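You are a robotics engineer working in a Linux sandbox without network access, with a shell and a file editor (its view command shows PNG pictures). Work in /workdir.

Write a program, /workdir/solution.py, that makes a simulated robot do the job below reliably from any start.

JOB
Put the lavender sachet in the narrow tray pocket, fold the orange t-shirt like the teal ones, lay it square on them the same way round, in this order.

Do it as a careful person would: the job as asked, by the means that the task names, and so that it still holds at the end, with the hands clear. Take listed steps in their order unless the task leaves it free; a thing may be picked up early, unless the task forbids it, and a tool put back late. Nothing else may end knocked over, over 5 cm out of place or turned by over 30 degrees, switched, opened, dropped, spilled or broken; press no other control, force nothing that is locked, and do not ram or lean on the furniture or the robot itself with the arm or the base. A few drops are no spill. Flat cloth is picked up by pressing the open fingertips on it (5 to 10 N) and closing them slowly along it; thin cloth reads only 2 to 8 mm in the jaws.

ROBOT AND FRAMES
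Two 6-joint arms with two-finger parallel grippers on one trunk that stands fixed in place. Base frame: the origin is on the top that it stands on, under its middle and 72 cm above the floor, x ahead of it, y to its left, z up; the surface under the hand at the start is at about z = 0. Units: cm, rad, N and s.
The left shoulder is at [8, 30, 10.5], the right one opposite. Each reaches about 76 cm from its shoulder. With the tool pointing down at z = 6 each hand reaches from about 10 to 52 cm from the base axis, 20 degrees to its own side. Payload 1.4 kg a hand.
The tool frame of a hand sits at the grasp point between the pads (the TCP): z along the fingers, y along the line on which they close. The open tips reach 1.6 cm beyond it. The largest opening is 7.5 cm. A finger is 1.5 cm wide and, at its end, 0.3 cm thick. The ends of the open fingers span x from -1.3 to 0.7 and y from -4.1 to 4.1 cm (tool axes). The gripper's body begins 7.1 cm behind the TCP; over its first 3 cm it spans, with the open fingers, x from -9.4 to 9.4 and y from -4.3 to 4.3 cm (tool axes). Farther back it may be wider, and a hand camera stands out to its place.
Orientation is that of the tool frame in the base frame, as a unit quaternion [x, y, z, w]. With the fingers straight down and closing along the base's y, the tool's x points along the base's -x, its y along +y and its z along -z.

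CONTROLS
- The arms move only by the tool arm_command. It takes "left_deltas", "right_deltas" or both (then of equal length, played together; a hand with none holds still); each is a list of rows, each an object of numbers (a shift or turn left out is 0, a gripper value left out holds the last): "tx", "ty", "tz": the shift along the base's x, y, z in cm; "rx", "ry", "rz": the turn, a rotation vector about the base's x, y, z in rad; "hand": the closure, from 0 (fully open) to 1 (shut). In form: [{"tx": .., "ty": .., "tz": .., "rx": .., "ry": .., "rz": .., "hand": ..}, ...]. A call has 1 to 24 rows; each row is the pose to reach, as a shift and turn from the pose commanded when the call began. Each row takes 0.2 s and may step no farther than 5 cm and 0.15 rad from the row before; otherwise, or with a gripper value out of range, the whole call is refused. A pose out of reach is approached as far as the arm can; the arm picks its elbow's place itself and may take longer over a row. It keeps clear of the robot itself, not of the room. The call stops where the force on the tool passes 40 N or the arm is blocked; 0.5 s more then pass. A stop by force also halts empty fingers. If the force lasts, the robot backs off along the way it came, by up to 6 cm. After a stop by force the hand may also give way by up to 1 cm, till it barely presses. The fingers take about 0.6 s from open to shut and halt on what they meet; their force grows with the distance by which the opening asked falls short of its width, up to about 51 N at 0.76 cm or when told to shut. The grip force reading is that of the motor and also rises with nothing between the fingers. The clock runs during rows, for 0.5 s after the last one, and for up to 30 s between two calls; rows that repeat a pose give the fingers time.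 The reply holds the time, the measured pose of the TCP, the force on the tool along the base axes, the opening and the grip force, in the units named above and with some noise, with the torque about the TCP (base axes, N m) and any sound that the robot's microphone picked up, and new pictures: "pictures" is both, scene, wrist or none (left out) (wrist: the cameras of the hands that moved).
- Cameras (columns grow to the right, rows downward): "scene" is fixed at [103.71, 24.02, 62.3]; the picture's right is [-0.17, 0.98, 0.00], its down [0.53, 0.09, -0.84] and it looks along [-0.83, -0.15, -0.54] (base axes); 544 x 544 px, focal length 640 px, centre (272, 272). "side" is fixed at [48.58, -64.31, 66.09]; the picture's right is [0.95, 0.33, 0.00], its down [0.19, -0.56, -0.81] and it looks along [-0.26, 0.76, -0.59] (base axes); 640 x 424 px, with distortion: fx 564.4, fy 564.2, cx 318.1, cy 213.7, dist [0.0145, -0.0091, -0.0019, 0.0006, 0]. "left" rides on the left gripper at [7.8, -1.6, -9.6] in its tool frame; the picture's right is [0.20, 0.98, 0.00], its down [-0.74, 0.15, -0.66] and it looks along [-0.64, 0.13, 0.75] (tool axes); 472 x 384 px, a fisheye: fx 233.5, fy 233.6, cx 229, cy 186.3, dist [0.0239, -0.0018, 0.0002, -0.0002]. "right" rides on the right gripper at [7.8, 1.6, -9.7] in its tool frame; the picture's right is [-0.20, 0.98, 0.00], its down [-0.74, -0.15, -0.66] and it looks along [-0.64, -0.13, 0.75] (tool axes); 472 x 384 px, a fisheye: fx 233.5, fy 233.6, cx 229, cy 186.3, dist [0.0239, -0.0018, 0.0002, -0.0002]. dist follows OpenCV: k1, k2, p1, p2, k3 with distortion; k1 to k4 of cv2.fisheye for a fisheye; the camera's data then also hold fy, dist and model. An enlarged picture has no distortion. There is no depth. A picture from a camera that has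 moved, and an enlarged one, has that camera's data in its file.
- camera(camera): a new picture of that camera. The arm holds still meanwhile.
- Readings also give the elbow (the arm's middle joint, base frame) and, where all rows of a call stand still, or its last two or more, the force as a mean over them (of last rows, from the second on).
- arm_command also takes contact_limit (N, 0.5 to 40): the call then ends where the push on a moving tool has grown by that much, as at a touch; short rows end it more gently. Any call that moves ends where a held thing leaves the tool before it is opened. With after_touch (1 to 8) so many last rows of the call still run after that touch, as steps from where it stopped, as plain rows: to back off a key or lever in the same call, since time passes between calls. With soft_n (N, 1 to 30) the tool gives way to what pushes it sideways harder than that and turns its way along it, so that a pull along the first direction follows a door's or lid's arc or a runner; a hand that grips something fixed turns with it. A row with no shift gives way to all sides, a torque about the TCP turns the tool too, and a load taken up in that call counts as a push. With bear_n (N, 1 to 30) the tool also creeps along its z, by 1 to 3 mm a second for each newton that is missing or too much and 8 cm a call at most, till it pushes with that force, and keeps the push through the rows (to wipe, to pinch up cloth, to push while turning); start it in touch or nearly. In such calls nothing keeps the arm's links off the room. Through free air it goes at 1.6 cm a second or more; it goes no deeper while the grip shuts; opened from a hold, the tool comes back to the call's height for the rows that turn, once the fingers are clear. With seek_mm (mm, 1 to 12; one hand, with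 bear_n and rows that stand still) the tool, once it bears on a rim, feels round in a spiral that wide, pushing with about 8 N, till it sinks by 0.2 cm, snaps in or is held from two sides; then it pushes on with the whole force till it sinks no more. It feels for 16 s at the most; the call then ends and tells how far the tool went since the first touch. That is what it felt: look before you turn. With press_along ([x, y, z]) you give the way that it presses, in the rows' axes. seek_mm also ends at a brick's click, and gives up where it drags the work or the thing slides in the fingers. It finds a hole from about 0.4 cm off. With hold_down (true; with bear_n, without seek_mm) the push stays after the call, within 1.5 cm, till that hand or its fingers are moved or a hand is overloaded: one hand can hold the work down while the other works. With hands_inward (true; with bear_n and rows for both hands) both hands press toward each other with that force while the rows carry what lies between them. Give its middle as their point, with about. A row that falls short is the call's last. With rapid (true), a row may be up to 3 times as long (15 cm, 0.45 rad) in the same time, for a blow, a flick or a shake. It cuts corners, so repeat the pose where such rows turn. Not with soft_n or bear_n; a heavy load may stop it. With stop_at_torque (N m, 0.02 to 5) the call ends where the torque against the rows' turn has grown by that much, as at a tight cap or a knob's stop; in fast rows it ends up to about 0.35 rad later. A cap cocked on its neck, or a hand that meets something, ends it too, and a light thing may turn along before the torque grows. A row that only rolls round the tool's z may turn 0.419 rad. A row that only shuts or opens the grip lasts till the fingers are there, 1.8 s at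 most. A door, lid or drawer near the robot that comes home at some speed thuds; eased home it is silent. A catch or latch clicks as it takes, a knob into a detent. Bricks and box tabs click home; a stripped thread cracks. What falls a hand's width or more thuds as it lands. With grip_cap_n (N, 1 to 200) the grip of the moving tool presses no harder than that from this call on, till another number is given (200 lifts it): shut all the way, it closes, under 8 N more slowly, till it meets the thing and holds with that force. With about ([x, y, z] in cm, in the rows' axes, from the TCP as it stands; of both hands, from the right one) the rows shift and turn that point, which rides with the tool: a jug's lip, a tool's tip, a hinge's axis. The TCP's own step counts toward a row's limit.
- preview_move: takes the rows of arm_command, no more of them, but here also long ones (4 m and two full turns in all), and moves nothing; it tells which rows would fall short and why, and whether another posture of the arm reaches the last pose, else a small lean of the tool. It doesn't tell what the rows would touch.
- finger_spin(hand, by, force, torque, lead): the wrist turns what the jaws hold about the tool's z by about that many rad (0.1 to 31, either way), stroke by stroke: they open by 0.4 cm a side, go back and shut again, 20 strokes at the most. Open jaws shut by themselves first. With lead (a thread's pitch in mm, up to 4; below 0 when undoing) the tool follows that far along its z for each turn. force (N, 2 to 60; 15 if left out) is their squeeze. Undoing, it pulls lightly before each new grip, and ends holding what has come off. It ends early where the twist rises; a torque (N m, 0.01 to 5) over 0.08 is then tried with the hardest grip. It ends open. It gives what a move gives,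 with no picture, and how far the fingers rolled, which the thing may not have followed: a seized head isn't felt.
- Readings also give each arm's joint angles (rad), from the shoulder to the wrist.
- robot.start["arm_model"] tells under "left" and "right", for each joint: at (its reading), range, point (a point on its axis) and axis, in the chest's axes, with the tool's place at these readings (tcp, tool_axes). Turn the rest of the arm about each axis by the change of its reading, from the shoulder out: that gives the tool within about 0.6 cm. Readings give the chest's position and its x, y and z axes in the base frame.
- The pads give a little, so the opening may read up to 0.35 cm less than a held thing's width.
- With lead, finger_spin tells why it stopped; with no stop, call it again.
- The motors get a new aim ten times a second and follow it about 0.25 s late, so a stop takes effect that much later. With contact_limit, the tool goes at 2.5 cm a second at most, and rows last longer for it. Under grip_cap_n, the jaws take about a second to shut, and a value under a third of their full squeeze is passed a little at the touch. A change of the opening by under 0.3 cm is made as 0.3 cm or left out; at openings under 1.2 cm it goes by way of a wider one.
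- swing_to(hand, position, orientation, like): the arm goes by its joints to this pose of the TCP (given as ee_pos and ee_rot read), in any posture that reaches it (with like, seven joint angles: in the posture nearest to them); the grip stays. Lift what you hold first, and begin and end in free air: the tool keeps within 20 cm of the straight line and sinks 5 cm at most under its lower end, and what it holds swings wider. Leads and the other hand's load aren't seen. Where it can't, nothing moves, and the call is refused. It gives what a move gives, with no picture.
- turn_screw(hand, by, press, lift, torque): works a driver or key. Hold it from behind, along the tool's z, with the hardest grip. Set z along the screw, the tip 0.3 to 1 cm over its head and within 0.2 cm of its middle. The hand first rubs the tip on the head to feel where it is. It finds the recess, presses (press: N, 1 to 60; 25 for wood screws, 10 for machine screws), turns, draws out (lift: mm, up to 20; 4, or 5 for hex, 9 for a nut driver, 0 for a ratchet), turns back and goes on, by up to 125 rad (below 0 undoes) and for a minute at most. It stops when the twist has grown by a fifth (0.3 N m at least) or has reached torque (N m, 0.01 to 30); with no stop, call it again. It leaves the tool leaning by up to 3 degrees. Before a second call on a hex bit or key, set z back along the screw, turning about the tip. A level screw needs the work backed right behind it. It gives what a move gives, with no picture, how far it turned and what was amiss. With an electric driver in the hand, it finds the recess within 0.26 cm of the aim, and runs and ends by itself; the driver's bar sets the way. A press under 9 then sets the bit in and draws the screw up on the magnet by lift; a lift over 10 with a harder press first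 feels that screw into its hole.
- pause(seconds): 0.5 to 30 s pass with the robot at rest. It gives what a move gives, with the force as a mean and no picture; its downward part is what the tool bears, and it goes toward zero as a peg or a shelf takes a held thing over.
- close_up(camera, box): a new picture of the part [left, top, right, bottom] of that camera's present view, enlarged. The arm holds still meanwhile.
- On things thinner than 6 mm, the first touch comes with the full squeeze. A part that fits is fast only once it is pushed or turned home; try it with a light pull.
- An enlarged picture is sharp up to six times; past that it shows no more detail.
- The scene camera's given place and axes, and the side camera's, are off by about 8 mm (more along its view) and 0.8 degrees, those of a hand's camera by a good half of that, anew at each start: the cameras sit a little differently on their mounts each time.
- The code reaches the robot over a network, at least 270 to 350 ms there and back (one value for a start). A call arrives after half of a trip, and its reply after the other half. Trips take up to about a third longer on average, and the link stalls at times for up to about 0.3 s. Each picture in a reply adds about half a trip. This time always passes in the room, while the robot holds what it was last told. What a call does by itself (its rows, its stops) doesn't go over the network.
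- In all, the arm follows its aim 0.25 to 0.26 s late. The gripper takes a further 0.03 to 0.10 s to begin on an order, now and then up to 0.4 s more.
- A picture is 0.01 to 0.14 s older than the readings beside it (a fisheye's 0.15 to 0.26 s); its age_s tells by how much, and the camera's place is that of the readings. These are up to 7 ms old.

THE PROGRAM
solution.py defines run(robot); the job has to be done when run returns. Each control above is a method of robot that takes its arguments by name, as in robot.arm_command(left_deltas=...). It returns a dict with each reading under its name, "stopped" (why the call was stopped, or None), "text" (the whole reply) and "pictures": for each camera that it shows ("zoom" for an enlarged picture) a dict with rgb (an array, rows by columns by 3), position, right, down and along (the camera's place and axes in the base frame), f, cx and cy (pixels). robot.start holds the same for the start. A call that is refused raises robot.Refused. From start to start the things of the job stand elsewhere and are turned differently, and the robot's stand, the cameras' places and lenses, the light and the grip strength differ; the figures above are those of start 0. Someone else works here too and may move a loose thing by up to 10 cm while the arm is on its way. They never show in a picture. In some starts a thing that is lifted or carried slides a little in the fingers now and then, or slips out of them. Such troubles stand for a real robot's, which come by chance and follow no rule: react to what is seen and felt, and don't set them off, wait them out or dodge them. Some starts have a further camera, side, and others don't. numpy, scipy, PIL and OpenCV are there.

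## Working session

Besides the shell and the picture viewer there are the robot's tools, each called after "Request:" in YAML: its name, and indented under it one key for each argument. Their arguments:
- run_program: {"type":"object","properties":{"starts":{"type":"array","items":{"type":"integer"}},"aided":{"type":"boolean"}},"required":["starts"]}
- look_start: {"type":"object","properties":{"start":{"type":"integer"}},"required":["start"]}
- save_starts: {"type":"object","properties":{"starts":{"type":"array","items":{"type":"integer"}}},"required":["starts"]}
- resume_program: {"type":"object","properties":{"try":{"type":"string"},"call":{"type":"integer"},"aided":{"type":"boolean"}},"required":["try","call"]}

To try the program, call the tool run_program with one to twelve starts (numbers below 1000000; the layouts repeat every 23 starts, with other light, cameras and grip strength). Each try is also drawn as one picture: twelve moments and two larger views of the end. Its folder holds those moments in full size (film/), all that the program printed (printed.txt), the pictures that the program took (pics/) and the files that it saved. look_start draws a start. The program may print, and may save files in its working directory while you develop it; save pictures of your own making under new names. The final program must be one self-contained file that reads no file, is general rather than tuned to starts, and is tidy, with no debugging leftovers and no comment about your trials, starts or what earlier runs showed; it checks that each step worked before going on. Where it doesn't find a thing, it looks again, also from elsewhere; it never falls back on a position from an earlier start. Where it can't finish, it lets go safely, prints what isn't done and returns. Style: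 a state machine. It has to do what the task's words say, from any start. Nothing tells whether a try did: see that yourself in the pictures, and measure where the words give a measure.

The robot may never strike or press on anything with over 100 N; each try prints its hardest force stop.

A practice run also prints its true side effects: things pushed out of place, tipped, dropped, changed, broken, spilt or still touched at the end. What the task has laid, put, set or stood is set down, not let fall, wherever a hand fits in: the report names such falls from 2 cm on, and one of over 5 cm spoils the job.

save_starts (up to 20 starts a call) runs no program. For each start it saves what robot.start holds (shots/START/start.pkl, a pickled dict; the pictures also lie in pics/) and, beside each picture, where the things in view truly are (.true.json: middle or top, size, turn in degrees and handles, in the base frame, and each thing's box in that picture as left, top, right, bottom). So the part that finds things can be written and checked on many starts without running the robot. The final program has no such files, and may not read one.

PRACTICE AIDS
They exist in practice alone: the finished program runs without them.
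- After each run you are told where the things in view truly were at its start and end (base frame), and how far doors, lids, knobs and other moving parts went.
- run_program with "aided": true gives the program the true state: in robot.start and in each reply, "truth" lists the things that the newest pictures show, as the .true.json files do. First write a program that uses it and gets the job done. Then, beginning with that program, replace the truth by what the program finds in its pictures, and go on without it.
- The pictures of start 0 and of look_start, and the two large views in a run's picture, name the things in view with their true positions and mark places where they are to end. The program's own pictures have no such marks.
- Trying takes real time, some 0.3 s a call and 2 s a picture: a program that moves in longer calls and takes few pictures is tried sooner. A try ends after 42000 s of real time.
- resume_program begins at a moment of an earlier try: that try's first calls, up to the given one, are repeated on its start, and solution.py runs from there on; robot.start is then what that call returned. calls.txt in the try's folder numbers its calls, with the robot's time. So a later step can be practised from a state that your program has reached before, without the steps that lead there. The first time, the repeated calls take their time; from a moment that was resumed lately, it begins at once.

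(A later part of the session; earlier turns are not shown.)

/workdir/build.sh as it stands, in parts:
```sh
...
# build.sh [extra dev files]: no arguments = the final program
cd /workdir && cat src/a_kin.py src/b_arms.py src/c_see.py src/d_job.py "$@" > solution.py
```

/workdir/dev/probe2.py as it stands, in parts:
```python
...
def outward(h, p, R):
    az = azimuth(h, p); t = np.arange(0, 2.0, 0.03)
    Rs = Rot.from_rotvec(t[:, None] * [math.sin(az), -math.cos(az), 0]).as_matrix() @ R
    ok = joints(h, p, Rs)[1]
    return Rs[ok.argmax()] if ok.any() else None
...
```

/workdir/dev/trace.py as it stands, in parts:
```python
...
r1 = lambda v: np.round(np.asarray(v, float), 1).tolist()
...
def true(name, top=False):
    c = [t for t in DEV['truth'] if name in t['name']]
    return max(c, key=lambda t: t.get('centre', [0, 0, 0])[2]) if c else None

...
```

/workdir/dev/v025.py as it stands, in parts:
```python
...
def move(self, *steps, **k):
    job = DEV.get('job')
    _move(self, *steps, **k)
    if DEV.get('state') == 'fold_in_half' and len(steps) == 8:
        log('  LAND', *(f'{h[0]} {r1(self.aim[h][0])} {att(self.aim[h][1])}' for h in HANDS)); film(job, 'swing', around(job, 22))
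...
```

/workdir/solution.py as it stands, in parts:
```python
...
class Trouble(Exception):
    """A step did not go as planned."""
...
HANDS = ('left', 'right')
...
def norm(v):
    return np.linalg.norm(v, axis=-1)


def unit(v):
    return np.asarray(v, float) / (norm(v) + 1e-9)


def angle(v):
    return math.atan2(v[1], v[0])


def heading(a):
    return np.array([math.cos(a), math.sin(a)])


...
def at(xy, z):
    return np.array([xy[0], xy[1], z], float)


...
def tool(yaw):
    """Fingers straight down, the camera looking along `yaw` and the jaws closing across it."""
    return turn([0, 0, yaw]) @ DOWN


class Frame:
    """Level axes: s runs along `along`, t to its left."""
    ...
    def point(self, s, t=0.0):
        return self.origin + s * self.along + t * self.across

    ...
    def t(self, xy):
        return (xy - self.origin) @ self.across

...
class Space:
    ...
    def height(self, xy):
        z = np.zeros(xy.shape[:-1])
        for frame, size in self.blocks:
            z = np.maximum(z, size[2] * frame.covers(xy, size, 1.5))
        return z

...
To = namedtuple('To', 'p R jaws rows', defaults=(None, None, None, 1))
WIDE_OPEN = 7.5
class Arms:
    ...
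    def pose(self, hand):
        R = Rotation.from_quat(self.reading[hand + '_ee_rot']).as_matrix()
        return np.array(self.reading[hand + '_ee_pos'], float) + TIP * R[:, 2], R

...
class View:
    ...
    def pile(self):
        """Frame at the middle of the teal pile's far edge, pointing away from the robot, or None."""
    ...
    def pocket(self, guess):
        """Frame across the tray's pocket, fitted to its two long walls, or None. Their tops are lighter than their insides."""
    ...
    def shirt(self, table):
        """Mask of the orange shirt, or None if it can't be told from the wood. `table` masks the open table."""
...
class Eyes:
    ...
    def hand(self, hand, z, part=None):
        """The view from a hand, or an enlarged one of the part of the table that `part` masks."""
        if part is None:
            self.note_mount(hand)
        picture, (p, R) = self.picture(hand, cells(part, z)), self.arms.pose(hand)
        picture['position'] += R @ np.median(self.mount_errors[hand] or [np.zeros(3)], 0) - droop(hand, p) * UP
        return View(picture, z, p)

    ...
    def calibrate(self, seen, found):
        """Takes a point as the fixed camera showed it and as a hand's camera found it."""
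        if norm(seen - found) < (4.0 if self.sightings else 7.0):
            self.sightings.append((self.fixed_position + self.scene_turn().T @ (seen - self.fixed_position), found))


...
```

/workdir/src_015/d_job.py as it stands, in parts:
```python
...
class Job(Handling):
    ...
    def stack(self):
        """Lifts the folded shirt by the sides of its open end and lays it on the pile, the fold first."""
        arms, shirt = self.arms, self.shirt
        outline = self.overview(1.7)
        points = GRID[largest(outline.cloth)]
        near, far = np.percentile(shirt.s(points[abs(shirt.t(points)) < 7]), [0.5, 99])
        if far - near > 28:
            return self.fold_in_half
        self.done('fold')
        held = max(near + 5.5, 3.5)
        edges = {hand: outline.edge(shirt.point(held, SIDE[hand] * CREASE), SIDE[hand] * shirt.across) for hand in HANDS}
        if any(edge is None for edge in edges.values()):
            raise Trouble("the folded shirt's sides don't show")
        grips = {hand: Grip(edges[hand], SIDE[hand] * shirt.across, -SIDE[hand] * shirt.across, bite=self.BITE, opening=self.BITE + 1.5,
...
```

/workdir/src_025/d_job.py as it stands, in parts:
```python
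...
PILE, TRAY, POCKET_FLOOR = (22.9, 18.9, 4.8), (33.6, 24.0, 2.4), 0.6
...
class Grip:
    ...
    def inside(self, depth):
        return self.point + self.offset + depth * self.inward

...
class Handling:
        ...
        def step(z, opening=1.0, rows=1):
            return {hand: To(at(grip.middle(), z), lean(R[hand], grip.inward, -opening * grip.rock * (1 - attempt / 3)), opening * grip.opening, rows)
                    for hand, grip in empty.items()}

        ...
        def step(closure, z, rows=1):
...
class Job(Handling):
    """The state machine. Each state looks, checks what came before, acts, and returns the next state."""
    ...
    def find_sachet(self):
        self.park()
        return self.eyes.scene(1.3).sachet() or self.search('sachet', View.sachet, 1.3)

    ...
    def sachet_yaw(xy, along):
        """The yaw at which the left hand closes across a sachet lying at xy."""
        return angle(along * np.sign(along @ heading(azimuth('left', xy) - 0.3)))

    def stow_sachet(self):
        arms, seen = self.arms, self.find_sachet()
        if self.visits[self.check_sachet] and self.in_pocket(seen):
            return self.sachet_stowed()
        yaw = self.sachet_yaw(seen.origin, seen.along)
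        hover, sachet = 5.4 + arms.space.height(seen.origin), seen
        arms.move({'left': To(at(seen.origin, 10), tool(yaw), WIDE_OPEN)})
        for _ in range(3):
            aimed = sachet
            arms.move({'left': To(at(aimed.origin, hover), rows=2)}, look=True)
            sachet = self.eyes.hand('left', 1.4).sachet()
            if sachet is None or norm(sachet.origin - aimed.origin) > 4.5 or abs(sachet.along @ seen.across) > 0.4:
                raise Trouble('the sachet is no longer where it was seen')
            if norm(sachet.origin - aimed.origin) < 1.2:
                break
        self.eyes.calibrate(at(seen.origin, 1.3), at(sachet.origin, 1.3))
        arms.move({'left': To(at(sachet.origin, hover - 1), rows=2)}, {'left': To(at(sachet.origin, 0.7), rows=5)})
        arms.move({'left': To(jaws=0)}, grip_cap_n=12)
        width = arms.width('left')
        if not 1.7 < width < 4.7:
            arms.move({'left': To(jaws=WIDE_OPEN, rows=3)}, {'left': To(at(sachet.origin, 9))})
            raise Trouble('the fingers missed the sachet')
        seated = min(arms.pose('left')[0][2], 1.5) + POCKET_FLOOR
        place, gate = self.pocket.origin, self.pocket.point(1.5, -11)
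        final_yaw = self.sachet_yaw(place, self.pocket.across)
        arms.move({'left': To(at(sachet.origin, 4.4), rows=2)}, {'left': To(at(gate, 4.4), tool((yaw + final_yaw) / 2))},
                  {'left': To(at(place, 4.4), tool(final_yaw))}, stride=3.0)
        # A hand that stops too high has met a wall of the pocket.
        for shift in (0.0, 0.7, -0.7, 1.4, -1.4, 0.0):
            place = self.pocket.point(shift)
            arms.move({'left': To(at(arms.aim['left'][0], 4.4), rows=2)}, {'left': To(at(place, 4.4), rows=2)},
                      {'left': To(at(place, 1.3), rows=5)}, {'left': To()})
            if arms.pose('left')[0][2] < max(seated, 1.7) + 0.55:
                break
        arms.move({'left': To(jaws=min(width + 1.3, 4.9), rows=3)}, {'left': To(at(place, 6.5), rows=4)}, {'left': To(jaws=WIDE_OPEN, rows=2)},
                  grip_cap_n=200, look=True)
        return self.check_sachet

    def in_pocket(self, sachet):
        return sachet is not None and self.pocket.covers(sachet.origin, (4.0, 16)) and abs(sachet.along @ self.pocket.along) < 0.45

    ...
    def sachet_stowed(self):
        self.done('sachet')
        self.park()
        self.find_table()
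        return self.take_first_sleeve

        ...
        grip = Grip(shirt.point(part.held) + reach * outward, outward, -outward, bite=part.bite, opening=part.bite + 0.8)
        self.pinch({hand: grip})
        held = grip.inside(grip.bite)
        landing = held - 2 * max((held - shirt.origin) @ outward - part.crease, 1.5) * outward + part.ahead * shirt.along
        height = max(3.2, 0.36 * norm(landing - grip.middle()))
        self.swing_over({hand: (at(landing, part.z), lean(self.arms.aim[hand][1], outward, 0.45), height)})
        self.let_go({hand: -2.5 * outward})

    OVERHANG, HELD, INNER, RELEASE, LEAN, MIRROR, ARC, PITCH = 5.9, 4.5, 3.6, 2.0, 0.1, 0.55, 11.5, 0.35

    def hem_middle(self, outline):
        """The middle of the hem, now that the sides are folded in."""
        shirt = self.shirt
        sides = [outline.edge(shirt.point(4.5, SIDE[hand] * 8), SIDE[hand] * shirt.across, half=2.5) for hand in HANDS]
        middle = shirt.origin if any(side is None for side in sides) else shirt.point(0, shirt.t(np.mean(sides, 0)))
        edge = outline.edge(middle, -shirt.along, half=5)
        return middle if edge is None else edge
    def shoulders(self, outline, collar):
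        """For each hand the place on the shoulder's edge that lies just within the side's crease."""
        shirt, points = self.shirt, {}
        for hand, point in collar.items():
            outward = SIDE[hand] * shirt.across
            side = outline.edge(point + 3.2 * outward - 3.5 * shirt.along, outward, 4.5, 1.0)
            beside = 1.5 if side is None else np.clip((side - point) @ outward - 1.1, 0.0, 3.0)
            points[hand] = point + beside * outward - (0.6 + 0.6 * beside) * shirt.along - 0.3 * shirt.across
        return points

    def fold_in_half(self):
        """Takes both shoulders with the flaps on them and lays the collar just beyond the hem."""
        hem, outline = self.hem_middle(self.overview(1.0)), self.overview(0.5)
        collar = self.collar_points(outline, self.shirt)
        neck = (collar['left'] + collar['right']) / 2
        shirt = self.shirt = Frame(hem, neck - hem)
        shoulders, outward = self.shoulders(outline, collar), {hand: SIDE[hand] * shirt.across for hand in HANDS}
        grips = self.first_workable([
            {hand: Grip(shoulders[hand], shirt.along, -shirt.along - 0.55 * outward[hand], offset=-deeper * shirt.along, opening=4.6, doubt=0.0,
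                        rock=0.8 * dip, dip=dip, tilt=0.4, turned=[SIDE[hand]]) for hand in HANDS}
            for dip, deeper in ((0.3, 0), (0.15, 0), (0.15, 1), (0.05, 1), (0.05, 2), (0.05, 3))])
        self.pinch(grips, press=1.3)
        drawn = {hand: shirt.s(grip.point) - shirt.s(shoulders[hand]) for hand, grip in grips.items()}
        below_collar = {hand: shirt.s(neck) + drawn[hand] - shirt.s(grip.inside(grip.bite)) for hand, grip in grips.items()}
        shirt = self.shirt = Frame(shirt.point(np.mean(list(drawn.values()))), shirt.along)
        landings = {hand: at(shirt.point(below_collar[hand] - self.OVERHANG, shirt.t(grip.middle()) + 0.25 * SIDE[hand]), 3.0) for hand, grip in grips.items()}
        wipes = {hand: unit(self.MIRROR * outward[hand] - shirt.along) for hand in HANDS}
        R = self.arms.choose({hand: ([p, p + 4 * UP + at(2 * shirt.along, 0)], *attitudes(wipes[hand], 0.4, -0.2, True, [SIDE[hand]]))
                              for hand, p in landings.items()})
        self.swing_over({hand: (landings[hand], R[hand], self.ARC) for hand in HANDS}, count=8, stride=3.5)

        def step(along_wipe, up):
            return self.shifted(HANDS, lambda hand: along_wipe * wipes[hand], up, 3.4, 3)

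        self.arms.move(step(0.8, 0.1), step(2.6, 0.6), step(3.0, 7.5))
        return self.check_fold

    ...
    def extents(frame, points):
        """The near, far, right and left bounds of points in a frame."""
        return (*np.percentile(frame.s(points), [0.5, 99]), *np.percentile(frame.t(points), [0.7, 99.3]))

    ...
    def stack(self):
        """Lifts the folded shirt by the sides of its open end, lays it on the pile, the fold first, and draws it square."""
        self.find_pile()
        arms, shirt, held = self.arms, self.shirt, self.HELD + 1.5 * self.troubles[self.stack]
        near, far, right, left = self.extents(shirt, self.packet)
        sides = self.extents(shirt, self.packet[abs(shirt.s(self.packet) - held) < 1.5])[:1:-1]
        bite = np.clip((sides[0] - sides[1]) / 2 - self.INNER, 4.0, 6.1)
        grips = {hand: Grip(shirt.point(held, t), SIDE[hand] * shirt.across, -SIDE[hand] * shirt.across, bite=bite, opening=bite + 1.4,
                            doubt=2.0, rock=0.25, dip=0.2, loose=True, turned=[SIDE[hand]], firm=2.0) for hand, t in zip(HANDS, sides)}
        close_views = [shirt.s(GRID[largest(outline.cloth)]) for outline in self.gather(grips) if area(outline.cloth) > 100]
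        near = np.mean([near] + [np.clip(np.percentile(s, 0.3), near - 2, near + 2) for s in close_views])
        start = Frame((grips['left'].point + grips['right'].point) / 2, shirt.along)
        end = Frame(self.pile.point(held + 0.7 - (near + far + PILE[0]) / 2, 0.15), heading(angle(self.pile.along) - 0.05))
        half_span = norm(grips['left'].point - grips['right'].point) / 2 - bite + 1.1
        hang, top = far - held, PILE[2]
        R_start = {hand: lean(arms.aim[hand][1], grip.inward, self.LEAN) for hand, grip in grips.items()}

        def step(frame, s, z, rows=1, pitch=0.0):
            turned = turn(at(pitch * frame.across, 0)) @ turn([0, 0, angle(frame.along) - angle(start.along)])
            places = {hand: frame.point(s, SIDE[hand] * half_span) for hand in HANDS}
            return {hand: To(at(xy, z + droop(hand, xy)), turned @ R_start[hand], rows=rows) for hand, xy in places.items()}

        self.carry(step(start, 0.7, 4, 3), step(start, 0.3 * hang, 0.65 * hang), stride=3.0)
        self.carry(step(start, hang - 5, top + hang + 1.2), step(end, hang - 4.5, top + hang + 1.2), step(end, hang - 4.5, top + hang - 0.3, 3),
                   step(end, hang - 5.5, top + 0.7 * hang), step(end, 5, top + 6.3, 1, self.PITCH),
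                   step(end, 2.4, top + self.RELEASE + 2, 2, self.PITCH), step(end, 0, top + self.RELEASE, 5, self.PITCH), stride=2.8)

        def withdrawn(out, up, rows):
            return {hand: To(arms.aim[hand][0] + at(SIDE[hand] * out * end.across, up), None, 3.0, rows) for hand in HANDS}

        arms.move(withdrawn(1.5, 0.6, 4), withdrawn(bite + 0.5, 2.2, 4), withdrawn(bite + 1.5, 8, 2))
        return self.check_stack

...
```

```bash
cd /workdir && python - <<'EOF'
p='src/d_job.py'; s=open(p).read()
old=s[s.index("    def stow_sachet(self):"):s.index("        arms.move({'left': To(jaws=0)}, grip_cap_n=12)")]
new='''    def line_up(self, sachet):
        """Brings the left hand over the sachet, turned to close across it, and follows it if it lies elsewhere by now."""
        for _ in range(4):
            aimed, hover = sachet, 5.4 + self.arms.space.height(sachet.origin)
            self.arms.move({'left': To(at(aimed.origin, hover + 3), tool(self.sachet_yaw(aimed.origin, aimed.along)), WIDE_OPEN)},
                           {'left': To(at(aimed.origin, hover), rows=2)}, look=True)
            sachet = self.eyes.hand('left', 1.4).sachet()
            if sachet is None:
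                break
            if norm(sachet.origin - aimed.origin) < 1.4 and abs(sachet.along @ aimed.across) < 0.3:
                return sachet
        raise Trouble('the sachet is no longer where it was seen')

    def stow_sachet(self):
        arms, seen = self.arms, self.find_sachet()
        sachet = self.line_up(seen)
        if self.in_pocket(sachet):
            return self.sachet_stowed()
        if norm(sachet.origin - seen.origin) < 2.5:
            self.eyes.calibrate(at(seen.origin, 1.3), at(sachet.origin, 1.3))
        arms.move({'left': To(at(sachet.origin, arms.aim['left'][0][2] - 1), rows=2)}, {'left': To(at(sachet.origin, 0.7), rows=5)})
'''
s=s.replace(old,new)
old=s[s.index("        seated = min(arms.pose('left')"):s.index("        arms.move({'left': To(jaws=min(width")]
new='''        gripped_at, final_yaw = np.clip(arms.pose('left')[0][2], 0.7, 1.5), self.sachet_yaw(self.pocket.origin, self.pocket.across)
        place, gate, high = self.pocket.origin, self.pocket.point(1.5, -11), gripped_at + 3.7
        arms.move({'left': To(at(sachet.origin, high), rows=2)}, {'left': To(at(gate, high), tool((angle(-arms.aim['left'][1][:, 0]) + final_yaw) / 2))},
                  {'left': To(at(place, high), tool(final_yaw))}, stride=3.0)
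        # A hand that stops too high has met a wall of the pocket.
        for shift in (0.0, 0.7, -0.7, 1.4, -1.4, 0.0):
            place = self.pocket.point(shift)
            arms.move({'left': To(at(arms.aim['left'][0], high), rows=2)}, {'left': To(at(place, high), rows=2)},
                      {'left': To(at(place, 1.3), rows=5)}, {'left': To()})
            if arms.pose('left')[0][2] < max(gripped_at + POCKET_FLOOR, 1.7) + 0.55:
                break
'''
s=s.replace(old,new)
s=s.replace("np.clip((side - point) @ outward - 1.1, 0.0, 3.0)","np.clip((side - point) @ outward - 0.8, 0.0, 3.0)")
s=s.replace("(0.6 + 0.6 * beside) * shirt.along - 0.3 * shirt.across","(0.6 + 0.55 * beside) * shirt.along")
s=s.replace("opening=4.6, doubt=0.0,","opening=4.6, doubt=2.5,")
old=s[s.index("        drawn = {hand: shirt.s(grip.point)"):s.index("        landings = {hand: at(shirt.point(below")]
new='''        below_collar = {hand: shirt.s(neck) - shirt.s(shoulders[hand]) + shirt.s(grip.point) - shirt.s(grip.inside(grip.bite)) for hand, grip in grips.items()}
'''
s=s.replace(old,new)
s=s.replace("wipes = {hand: unit(self.MIRROR * outward[hand] - shirt.along) for hand in HANDS}","wipes = {hand: unit(0.55 * outward[hand] - shirt.along) for hand in HANDS}")
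s=s.replace("OVERHANG, HELD, INNER, RELEASE, LEAN, MIRROR, ARC, PITCH = 5.9, 4.5, 3.6, 2.0, 0.1, 0.55, 11.5, 0.35","OVERHANG, INNER, RELEASE, LEAN, ARC, PITCH, STEEP = 5.9, 3.6, 2.0, 0.1, 12.5, 0.35, 1")
s=s.replace('''        arms, shirt, held = self.arms, self.shirt, self.HELD + 1.5 * self.troubles[self.stack]
        near, far, right, left = self.extents(shirt, self.packet)
''','''        arms, shirt = self.arms, self.shirt
        near, far = self.extents(shirt, self.packet)[:2]
        held = np.clip(near + 8.0, 3.5, 4.5) + 1.5 * self.troubles[self.stack]
''')
s=s.replace("heading(angle(self.pile.along) - 0.05))","heading(angle(self.pile.along) - 0.02 - 0.0022 * self.pile.origin[1]))")
old=s[s.index("                   step(end, hang - 5.5, top + 0.7 * hang)"):s.index("        def withdrawn")]
new='''                   step(end, hang - 5.5, top + 0.7 * hang), *((step(end, 3.5, top + 7, 1, self.PITCH), step(end, 0.9, top + 4.8, 2, self.PITCH)) if self.STEEP else
                   (step(end, 5, top + 6.3, 1, self.PITCH), step(end, 2.4, top + 4, 2, self.PITCH))), step(end, 0, top + self.RELEASE, 5, 0.35), stride=2.8)

'''
s=s.replace(old,new)
open(p,'w').write(s)
EOF
cat > dev/sachet_only.py <<'EOF'

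def find_table(self):
    s, po = true('sachet'), true('pocket'); f = Frame(po['top'][:2], heading(math.radians(po['yaw'] - 90))); c = np.array(s['centre'])
    print('S', r1([f.s(c[:2]), f.t(c[:2]), c[2]]), 'yaw', round((s['yaw'] - po['yaw'] + 90) % 180 - 90), 'tilt', s.get('tilt')); raise Stop
Job.find_table = find_table
LIMIT = 150
EOF
sed -n '/def stow_sachet/,/def in_pocket/p' src/d_job.py; ./build.sh dev/trace.py dev/v025.py && sed -i 's/job.MIRROR = .*/pass/; s/log(.VARIANT.*/log("VARIANT")/' solution.py && OMP_NUM_THREADS=1 python dev/mock2.py 0 9 15 21 2>&1 | tail; ./build.sh dev/trace.py dev/sachet_only.py
```

```text
    def stow_sachet(self):
        arms, seen = self.arms, self.find_sachet()
        sachet = self.line_up(seen)
        if self.in_pocket(sachet):
            return self.sachet_stowed()
        if norm(sachet.origin - seen.origin) < 2.5:
            self.eyes.calibrate(at(seen.origin, 1.3), at(sachet.origin, 1.3))
        arms.move({'left': To(at(sachet.origin, arms.aim['left'][0][2] - 1), rows=2)}, {'left': To(at(sachet.origin, 0.7), rows=5)})
        arms.move({'left': To(jaws=0)}, grip_cap_n=12)
        width = arms.width('left')
        if not 1.7 < width < 4.7:
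            arms.move({'left': To(jaws=WIDE_OPEN, rows=3)}, {'left': To(at(sachet.origin, 9))})
            raise Trouble('the fingers missed the sachet')
        gripped_at, final_yaw = np.clip(arms.pose('left')[0][2], 0.7, 1.5), self.sachet_yaw(self.pocket.origin, self.pocket.across)
        place, gate, high = self.pocket.origin, self.pocket.point(1.5, -11), gripped_at + 3.7
        arms.move({'left': To(at(sachet.origin, high), rows=2)}, {'left': To(at(gate, high), tool((angle(-arms.aim['left'][1][:, 0]) + final_yaw) / 2))},
                  {'left': To(at(place, high), tool(final_yaw))}, stride=3.0)
        # A hand that stops too high has met a wall of the pocket.
        for shift in (0.0, 0.7, -0.7, 1.4, -1.4, 0.0):
            place = self.pocket.point(shift)
            arms.move({'left': To(at(arms.aim['left'][0], high), rows=2)}, {'left': To(at(place, high), rows=2)},
                      {'left': To(at(place, 1.3), rows=5)}, {'left': To()})
            if arms.pose('left')[0][2] < max(gripped_at + POCKET_FLOOR, 1.7) + 0.55:
                break
        arms.move({'left': To(jaws=min(width + 1.3, 4.9), rows=3)}, {'left': To(at(place, 6.5), rows=4)}, {'left': To(jaws=WIDE_OPEN, rows=2)},
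                  grip_cap_n=200, look=True)
        return self.check_sachet

    def in_pocket(self, sachet):
0 sim 201 cpu 10 piled {} Done.
9 sim 205 cpu 10 piled {} Done.
15 sim 210 cpu 9 piled {} Done.
21 sim 198 cpu 10 piled {} fold_in_half: the right hand cannot work at [ 17.5 -24.3   7. ] | Done.
```

Request:
run_program:
  starts: [114,200,201,202,203,204,205,206,207,208,209,210]
  aided: true

```text
start 114: the program ran to its end; ended at 34 s after 13 calls; force stops 0; side effects: none; picture: runs/026_start114/film.png
truly, at the start (base frame, cm): lavender sachet middle [50.1, 0.7, 1.1], turned 96.0 degrees; narrow tray pocket top [45.2, 21.8, 0.6], turned 95.0 degrees; orange t-shirt middle [37.5, -30.7, 3.2], its own corners (two of the hem, then the upper outer ends) [[45.4, -30.0, 0.1], [38.2, -31.1, 0.1], [32.2, -21.1, 0.1], [43.3, -38.2, 0.1]], the middle of its top edge [29.1, -28.8, 0.5], 21% lying open; laundry tray middle [32.0, 20.7, 1.2], turned 95.0 degrees; folded teal t-shirt middle [28.9, 20.2, 3.7], turned 95.0 degrees; folded teal t-shirt middle [28.4, 20.2, 1.6], turned 94.0 degrees
truly, at the end (base frame, cm): lavender sachet middle [45.3, 22.2, 1.7], turned 94.0 degrees; narrow tray pocket top [45.3, 21.8, 0.6], turned 95.0 degrees; orange t-shirt middle [37.5, -30.7, 3.2], its own corners (two of the hem, then the upper outer ends) [[45.4, -30.0, 0.1], [38.2, -31.1, 0.1], [32.2, -21.1, 0.1], [43.3, -38.2, 0.1]], the middle of its top edge [29.1, -28.8, 0.5], 21% lying open; folded teal t-shirt middle [29.0, 20.2, 3.7], turned 95.0 degrees; folded teal t-shirt middle [28.5, 20.2, 1.6], turned 94.0 degrees; laundry tray middle [32.1, 20.7, 1.2], turned 95.0 degrees
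S [0.0, 0.4, 1.7] yaw -1 tilt 0
time limit

start 200: the program ran to its end; ended at 37 s after 14 calls; force stops 0; side effects: none; picture: runs/026_start200/film.png
truly, at the start (base frame, cm): lavender sachet middle [53.4, 6.6, 1.1], turned 94.0 degrees; narrow tray pocket top [52.3, 24.0, 0.6], turned 90.0 degrees; orange t-shirt middle [32.4, -23.5, 3.2], its own corners (two of the hem, then the upper outer ends) [[39.7, -20.4, 0.1], [33.2, -23.6, 0.1], [24.5, -15.8, 0.1], [40.2, -28.9, 0.1]], the middle of its top edge [23.8, -24.1, 0.5], 21% lying open; folded teal t-shirt middle [35.9, 23.8, 3.7], turned 90.0 degrees; folded teal t-shirt middle [35.6, 24.2, 1.6], turned 89.0 degrees; laundry tray middle [39.0, 24.0, 1.2], turned 90.0 degrees
truly, at the end (base frame, cm): lavender sachet middle [51.9, 22.9, 1.7], turned 89.0 degrees; narrow tray pocket top [52.2, 24.0, 0.6], turned 90.0 degrees; orange t-shirt middle [32.4, -23.5, 3.2], its own corners (two of the hem, then the upper outer ends) [[39.7, -20.4, 0.1], [33.2, -23.6, 0.1], [24.5, -15.8, 0.1], [40.2, -28.9, 0.1]], the middle of its top edge [23.8, -24.1, 0.5], 21% lying open; folded teal t-shirt middle [35.9, 23.8, 3.7], turned 90.0 degrees; folded teal t-shirt middle [35.6, 24.2, 1.6], turned 89.0 degrees; laundry tray middle [39.0, 24.0, 1.2], turned 90.0 degrees
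S [-0.3, -1.1, 1.7] yaw -1 tilt 0
time limit

start 201: the program ran to its end; ended at 36 s after 13 calls; force stops 0; side effects: none; picture: runs/026_start201/film.png
truly, at the start (base frame, cm): lavender sachet middle [51.4, 21.4, 1.1], turned 90.0 degrees; narrow tray pocket top [45.1, 39.2, 0.6], turned 87.0 degrees; orange t-shirt middle [36.8, -9.8, 3.2], its own corners (two of the hem, then the upper outer ends) [[44.7, -10.4, 0.1], [37.4, -10.2, 0.1], [33.1, 0.6, 0.1], [41.2, -18.1, 0.1]], the middle of its top edge [28.8, -6.5, 0.5], 21% lying open; laundry tray middle [31.9, 39.8, 1.2], turned 87.0 degrees; folded teal t-shirt middle [28.8, 39.7, 3.7], turned 88.0 degrees; folded teal t-shirt middle [28.5, 40.3, 1.6], turned 87.0 degrees
truly, at the end (base frame, cm): lavender sachet middle [45.0, 39.8, 1.7], turned 88.0 degrees; narrow tray pocket top [45.1, 39.2, 0.6], turned 87.0 degrees; orange t-shirt middle [36.8, -9.8, 3.2], its own corners (two of the hem, then the upper outer ends) [[44.7, -10.4, 0.1], [37.4, -10.2, 0.1], [33.1, 0.6, 0.1], [41.2, -18.1, 0.1]], the middle of its top edge [28.8, -6.5, 0.5], 21% lying open; folded teal t-shirt middle [28.7, 39.7, 3.7], turned 88.0 degrees; folded teal t-shirt middle [28.5, 40.3, 1.6], turned 87.0 degrees; laundry tray middle [31.9, 39.8, 1.2], turned 87.0 degrees
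S [-0.1, 0.6, 1.7] yaw 1 tilt 0
time limit

start 202: the program ran to its end; ended at 34 s after 13 calls; force stops 0; side effects: none; picture: runs/026_start202/film.png
truly, at the start (base frame, cm): lavender sachet middle [45.3, 6.3, 1.1], turned 111.0 degrees; narrow tray pocket top [42.7, 26.2, 0.6], turned 94.0 degrees; orange t-shirt middle [27.0, -21.6, 3.2], its own corners (two of the hem, then the upper outer ends) [[34.8, -20.1, 0.1], [27.7, -21.8, 0.1], [20.9, -12.4, 0.1], [33.4, -28.5, 0.1]], the middle of its top edge [18.4, -20.3, 0.5], 21% lying open; laundry tray middle [29.5, 25.4, 1.2], turned 94.0 degrees; folded teal t-shirt middle [26.4, 25.0, 3.7], turned 94.0 degrees; folded teal t-shirt middle [25.9, 25.1, 1.6], turned 93.0 degrees
truly, at the end (base frame, cm): lavender sachet middle [42.6, 26.0, 1.7], turned 90.0 degrees; narrow tray pocket top [42.7, 26.2, 0.6], turned 94.0 degrees; orange t-shirt middle [27.0, -21.6, 3.2], its own corners (two of the hem, then the upper outer ends) [[34.8, -20.1, 0.1], [27.7, -21.8, 0.1], [20.9, -12.4, 0.1], [33.4, -28.5, 0.1]], the middle of its top edge [18.4, -20.3, 0.5], 21% lying open; folded teal t-shirt middle [26.4, 25.0, 3.7], turned 94.0 degrees; folded teal t-shirt middle [25.9, 25.1, 1.6], turned 93.0 degrees; laundry tray middle [29.5, 25.4, 1.2], turned 94.0 degrees
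S [-0.1, -0.2, 1.7] yaw -4 tilt 0
time limit

start 203: the program ran to its end; ended at 35 s after 13 calls; force stops 0; side effects: none; picture: runs/026_start203/film.png
truly, at the start (base frame, cm): lavender sachet middle [52.1, 20.6, 1.1], turned 96.0 degrees; narrow tray pocket top [47.1, 41.6, 0.6], turned 92.0 degrees; orange t-shirt middle [38.6, -5.7, 3.2], its own corners (two of the hem, then the upper outer ends) [[46.0, -2.8, 0.1], [39.4, -5.8, 0.1], [30.8, 2.1, 0.1], [46.2, -11.3, 0.1]], the middle of its top edge [29.9, -6.2, 0.5], 20% lying open; folded teal t-shirt middle [30.7, 40.7, 3.7], turned 93.0 degrees; laundry tray middle [33.8, 41.1, 1.2], turned 92.0 degrees; folded teal t-shirt middle [30.2, 40.9, 1.6], turned 92.0 degrees
truly, at the end (base frame, cm): lavender sachet middle [46.7, 41.7, 1.7], turned 91.0 degrees; narrow tray pocket top [47.1, 41.6, 0.6], turned 92.0 degrees; orange t-shirt middle [38.6, -5.7, 3.2], its own corners (two of the hem, then the upper outer ends) [[46.0, -2.8, 0.1], [39.4, -5.8, 0.1], [30.8, 2.1, 0.1], [46.2, -11.3, 0.1]], the middle of its top edge [29.9, -6.2, 0.5], 20% lying open; folded teal t-shirt middle [30.7, 40.7, 3.7], turned 93.0 degrees; folded teal t-shirt middle [30.2, 40.9, 1.6], turned 92.0 degrees; laundry tray middle [33.8, 41.1, 1.2], turned 92.0 degrees
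S [-0.4, 0.1, 1.7] yaw -1 tilt 0
time limit

start 204: the program ran to its end; ended at 40 s after 14 calls; force stops 0; side effects: none; picture: runs/026_start204/film.png
truly, at the start (base frame, cm): lavender sachet middle [50.1, 20.9, 1.1], turned 99.0 degrees; narrow tray pocket top [45.3, 39.5, 0.6], turned 87.0 degrees; orange t-shirt middle [35.1, -10.7, 3.2], its own corners (two of the hem, then the upper outer ends) [[42.9, -9.2, 0.1], [35.8, -10.9, 0.1], [29.0, -1.5, 0.1], [41.5, -17.6, 0.1]], the middle of its top edge [26.5, -9.5, 0.5], 21% lying open; laundry tray middle [32.1, 40.2, 1.2], turned 87.0 degrees; folded teal t-shirt middle [28.9, 40.2, 3.7], turned 88.0 degrees; folded teal t-shirt middle [28.7, 40.8, 1.6], turned 87.0 degrees; tap pin middle [38.7, 15.0, -30.8], turned 90.0 degrees
truly, at the end (base frame, cm): lavender sachet middle [45.9, 40.2, 1.7], turned -95.0 degrees; narrow tray pocket top [45.4, 39.5, 0.6], turned 87.0 degrees; orange t-shirt middle [35.1, -10.7, 3.2], its own corners (two of the hem, then the upper outer ends) [[42.9, -9.2, 0.1], [35.8, -10.9, 0.1], [29.0, -1.5, 0.1], [41.5, -17.6, 0.1]], the middle of its top edge [26.5, -9.5, 0.5], 21% lying open; folded teal t-shirt middle [29.0, 40.2, 3.7], turned 87.0 degrees; folded teal t-shirt middle [28.8, 40.8, 1.6], turned 86.0 degrees; laundry tray middle [32.2, 40.2, 1.2], turned 87.0 degrees
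S [0.5, 0.7, 1.7] yaw -2 tilt 0
time limit

start 205: the program ran to its end; ended at 34 s after 13 calls; force stops 0; side effects: none; picture: runs/026_start205/film.png
truly, at the start (base frame, cm): lavender sachet middle [48.2, -0.9, 1.1], turned 100.0 degrees; narrow tray pocket top [47.3, 19.0, 0.6], turned 90.0 degrees; orange t-shirt middle [29.0, -26.8, 3.2], its own corners (two of the hem, then the upper outer ends) [[36.7, -25.0, 0.1], [29.7, -27.0, 0.1], [22.4, -17.9, 0.1], [35.7, -33.4, 0.1]], the middle of its top edge [20.3, -25.9, 0.5], 21% lying open; folded teal t-shirt middle [30.9, 18.8, 3.7], turned 90.0 degrees; laundry tray middle [34.0, 19.0, 1.2], turned 90.0 degrees; folded teal t-shirt middle [30.6, 19.2, 1.6], turned 89.0 degrees
truly, at the end (base frame, cm): lavender sachet middle [47.1, 19.7, 1.7], turned 85.0 degrees; narrow tray pocket top [47.2, 19.0, 0.6], turned 90.0 degrees; orange t-shirt middle [29.0, -26.8, 3.2], its own corners (two of the hem, then the upper outer ends) [[36.7, -25.0, 0.1], [29.7, -27.0, 0.1], [22.4, -17.9, 0.1], [35.7, -33.4, 0.1]], the middle of its top edge [20.3, -25.9, 0.5], 21% lying open; folded teal t-shirt middle [30.9, 18.8, 3.7], turned 90.0 degrees; folded teal t-shirt middle [30.6, 19.2, 1.6], turned 89.0 degrees; laundry tray middle [34.0, 19.0, 1.2], turned 90.0 degrees
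S [-0.1, 0.7, 1.7] yaw -5 tilt 0
time limit

start 206: the program ran to its end; ended at 34 s after 13 calls; force stops 0; side effects: none; picture: runs/026_start206/film.png
truly, at the start (base frame, cm): lavender sachet middle [50.1, 0.7, 1.1], turned 96.0 degrees; narrow tray pocket top [45.2, 21.8, 0.6], turned 95.0 degrees; orange t-shirt middle [37.5, -30.7, 3.2], its own corners (two of the hem, then the upper outer ends) [[45.4, -30.0, 0.1], [38.2, -31.1, 0.1], [32.2, -21.1, 0.1], [43.3, -38.2, 0.1]], the middle of its top edge [29.1, -28.8, 0.5], 21% lying open; laundry tray middle [32.0, 20.7, 1.2], turned 95.0 degrees; folded teal t-shirt middle [28.9, 20.2, 3.7], turned 95.0 degrees; folded teal t-shirt middle [28.4, 20.2, 1.6], turned 94.0 degrees
truly, at the end (base frame, cm): lavender sachet middle [45.1, 21.7, 1.7], turned 91.0 degrees; narrow tray pocket top [45.3, 21.8, 0.6], turned 95.0 degrees; orange t-shirt middle [37.5, -30.7, 3.2], its own corners (two of the hem, then the upper outer ends) [[45.4, -30.0, 0.1], [38.2, -31.1, 0.1], [32.2, -21.1, 0.1], [43.3, -38.2, 0.1]], the middle of its top edge [29.1, -28.8, 0.5], 21% lying open; folded teal t-shirt middle [29.0, 20.2, 3.7], turned 95.0 degrees; folded teal t-shirt middle [28.5, 20.2, 1.6], turned 94.0 degrees; laundry tray middle [32.1, 20.7, 1.2], turned 95.0 degrees
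S [-0.2, -0.1, 1.7] yaw -4 tilt 0
time limit

start 207: the program ran to its end; ended at 35 s after 13 calls; force stops 0; side effects: none; picture: runs/026_start207/film.png
truly, at the start (base frame, cm): lavender sachet middle [51.0, 12.0, 1.1], turned 100.0 degrees; narrow tray pocket top [47.3, 30.2, 0.6], turned 91.0 degrees; orange t-shirt middle [28.8, -18.3, 3.2], its own corners (two of the hem, then the upper outer ends) [[36.7, -18.8, 0.1], [29.4, -18.7, 0.1], [25.1, -7.9, 0.1], [33.3, -26.6, 0.1]], the middle of its top edge [20.7, -15.1, 0.5], 21% lying open; folded teal t-shirt middle [30.9, 29.8, 3.7], turned 91.0 degrees; laundry tray middle [34.1, 30.0, 1.2], turned 91.0 degrees; folded teal t-shirt middle [30.6, 30.1, 1.6], turned 90.0 degrees
truly, at the end (base frame, cm): lavender sachet middle [46.9, 30.4, 1.7], turned 88.0 degrees; narrow tray pocket top [47.3, 30.2, 0.6], turned 91.0 degrees; orange t-shirt middle [28.8, -18.3, 3.2], its own corners (two of the hem, then the upper outer ends) [[36.7, -18.8, 0.1], [29.4, -18.7, 0.1], [25.1, -7.9, 0.1], [33.3, -26.6, 0.1]], the middle of its top edge [20.7, -15.1, 0.5], 21% lying open; folded teal t-shirt middle [30.9, 29.8, 3.7], turned 91.0 degrees; folded teal t-shirt middle [30.6, 30.1, 1.6], turned 90.0 degrees; laundry tray middle [34.1, 30.0, 1.2], turned 91.0 degrees
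S [-0.4, 0.2, 1.7] yaw -3 tilt 0
time limit

start 208: the program ran to its end; ended at 56 s after 20 calls; force stops 0; side effects: none; picture: runs/026_start208/film.png
truly, at the start (base frame, cm): lavender sachet middle [50.2, 17.1, 1.1], turned 96.0 degrees; narrow tray pocket top [44.6, 34.4, 0.6], turned 84.0 degrees; orange t-shirt middle [34.2, -14.9, 3.2], its own corners (two of the hem, then the upper outer ends) [[42.0, -13.5, 0.1], [34.9, -15.1, 0.1], [28.2, -5.6, 0.1], [40.5, -21.9, 0.1]], the middle of its top edge [25.6, -13.6, 0.5], 21% lying open; laundry tray middle [31.4, 35.8, 1.2], turned 84.0 degrees; folded teal t-shirt middle [28.3, 35.9, 3.7], turned 84.0 degrees; folded teal t-shirt middle [28.2, 36.8, 1.6], turned 83.0 degrees; bulb guard middle [35.7, -28.3, -32.5], turned 90.0 degrees
truly, at the end (base frame, cm): lavender sachet middle [44.3, 34.0, 1.7], turned 83.0 degrees; narrow tray pocket top [44.6, 34.4, 0.6], turned 84.0 degrees; orange t-shirt middle [34.2, -14.9, 3.2], its own corners (two of the hem, then the upper outer ends) [[42.0, -13.5, 0.1], [34.9, -15.1, 0.1], [28.2, -5.6, 0.1], [40.5, -21.9, 0.1]], the middle of its top edge [25.6, -13.6, 0.5], 21% lying open; folded teal t-shirt middle [28.3, 35.9, 3.7], turned 84.0 degrees; folded teal t-shirt middle [28.1, 36.8, 1.6], turned 83.0 degrees; laundry tray middle [31.4, 35.8, 1.2], turned 84.0 degrees
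stow_sachet: the fingers missed the sachet
S [-0.3, -0.4, 1.7] yaw -1 tilt 0
time limit

start 209: the program ran to its end; ended at 35 s after 13 calls; force stops 0; side effects: none; picture: runs/026_start209/film.png
truly, at the start (base frame, cm): lavender sachet middle [51.3, 0.7, 1.1], turned 85.0 degrees; narrow tray pocket top [47.5, 21.4, 0.6], turned 92.0 degrees; orange t-shirt middle [36.3, -31.3, 3.2], its own corners (two of the hem, then the upper outer ends) [[44.1, -29.8, 0.1], [37.0, -31.5, 0.1], [30.1, -22.1, 0.1], [42.8, -38.2, 0.1]], the middle of its top edge [27.7, -30.1, 0.5], 20% lying open; folded teal t-shirt middle [31.2, 20.6, 3.7], turned 92.0 degrees; laundry tray middle [34.3, 20.9, 1.2], turned 92.0 degrees; folded teal t-shirt middle [30.7, 20.9, 1.6], turned 91.0 degrees
truly, at the end (base frame, cm): lavender sachet middle [47.3, 20.5, 1.7], turned 93.0 degrees; narrow tray pocket top [47.5, 21.4, 0.6], turned 92.0 degrees; orange t-shirt middle [36.3, -31.3, 3.2], its own corners (two of the hem, then the upper outer ends) [[44.1, -29.8, 0.1], [37.0, -31.5, 0.1], [30.1, -22.1, 0.1], [42.8, -38.2, 0.1]], the middle of its top edge [27.7, -30.1, 0.5], 20% lying open; folded teal t-shirt middle [31.2, 20.6, 3.7], turned 92.0 degrees; folded teal t-shirt middle [30.6, 20.9, 1.6], turned 91.0 degrees; laundry tray middle [34.3, 20.9, 1.2], turned 92.0 degrees
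S [-0.2, -0.9, 1.7] yaw 1 tilt 0
time limit

start 210: the program ran to its end; ended at 34 s after 13 calls; force stops 0; side effects: none; picture: runs/026_start210/film.png
truly, at the start (base frame, cm): lavender sachet middle [48.7, 11.8, 1.1], turned 84.0 degrees; narrow tray pocket top [46.7, 31.2, 0.6], turned 94.0 degrees; orange t-shirt middle [37.5, -20.8, 3.2], its own corners (two of the hem, then the upper outer ends) [[45.4, -20.7, 0.1], [38.1, -21.2, 0.1], [33.0, -10.7, 0.1], [42.6, -28.8, 0.1]], the middle of its top edge [29.2, -18.2, 0.5], 20% lying open; folded teal t-shirt middle [30.4, 29.9, 3.7], turned 94.0 degrees; laundry tray middle [33.5, 30.3, 1.2], turned 94.0 degrees; folded teal t-shirt middle [29.9, 30.0, 1.6], turned 93.0 degrees
truly, at the end (base frame, cm): lavender sachet middle [46.9, 30.9, 1.7], turned 95.0 degrees; narrow tray pocket top [46.8, 31.2, 0.6], turned 94.0 degrees; orange t-shirt middle [37.5, -20.8, 3.2], its own corners (two of the hem, then the upper outer ends) [[45.4, -20.7, 0.1], [38.1, -21.2, 0.1], [33.0, -10.7, 0.1], [42.6, -28.8, 0.1]], the middle of its top edge [29.2, -18.2, 0.5], 20% lying open; folded teal t-shirt middle [30.4, 29.9, 3.7], turned 94.0 degrees; folded teal t-shirt middle [30.0, 30.0, 1.6], turned 93.0 degrees; laundry tray middle [33.6, 30.3, 1.2], turned 94.0 degrees
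S [0.1, -0.3, 1.7] yaw 1 tilt 0
time limit
```

```bash
cd /workdir; ls runs | tail -12 | tr '\n' ' '
```

```text
026_start114 026_start200 026_start201 026_start202 026_start203 026_start204 026_start205 026_start206 026_start207 026_start208 026_start209 026_start210 
```

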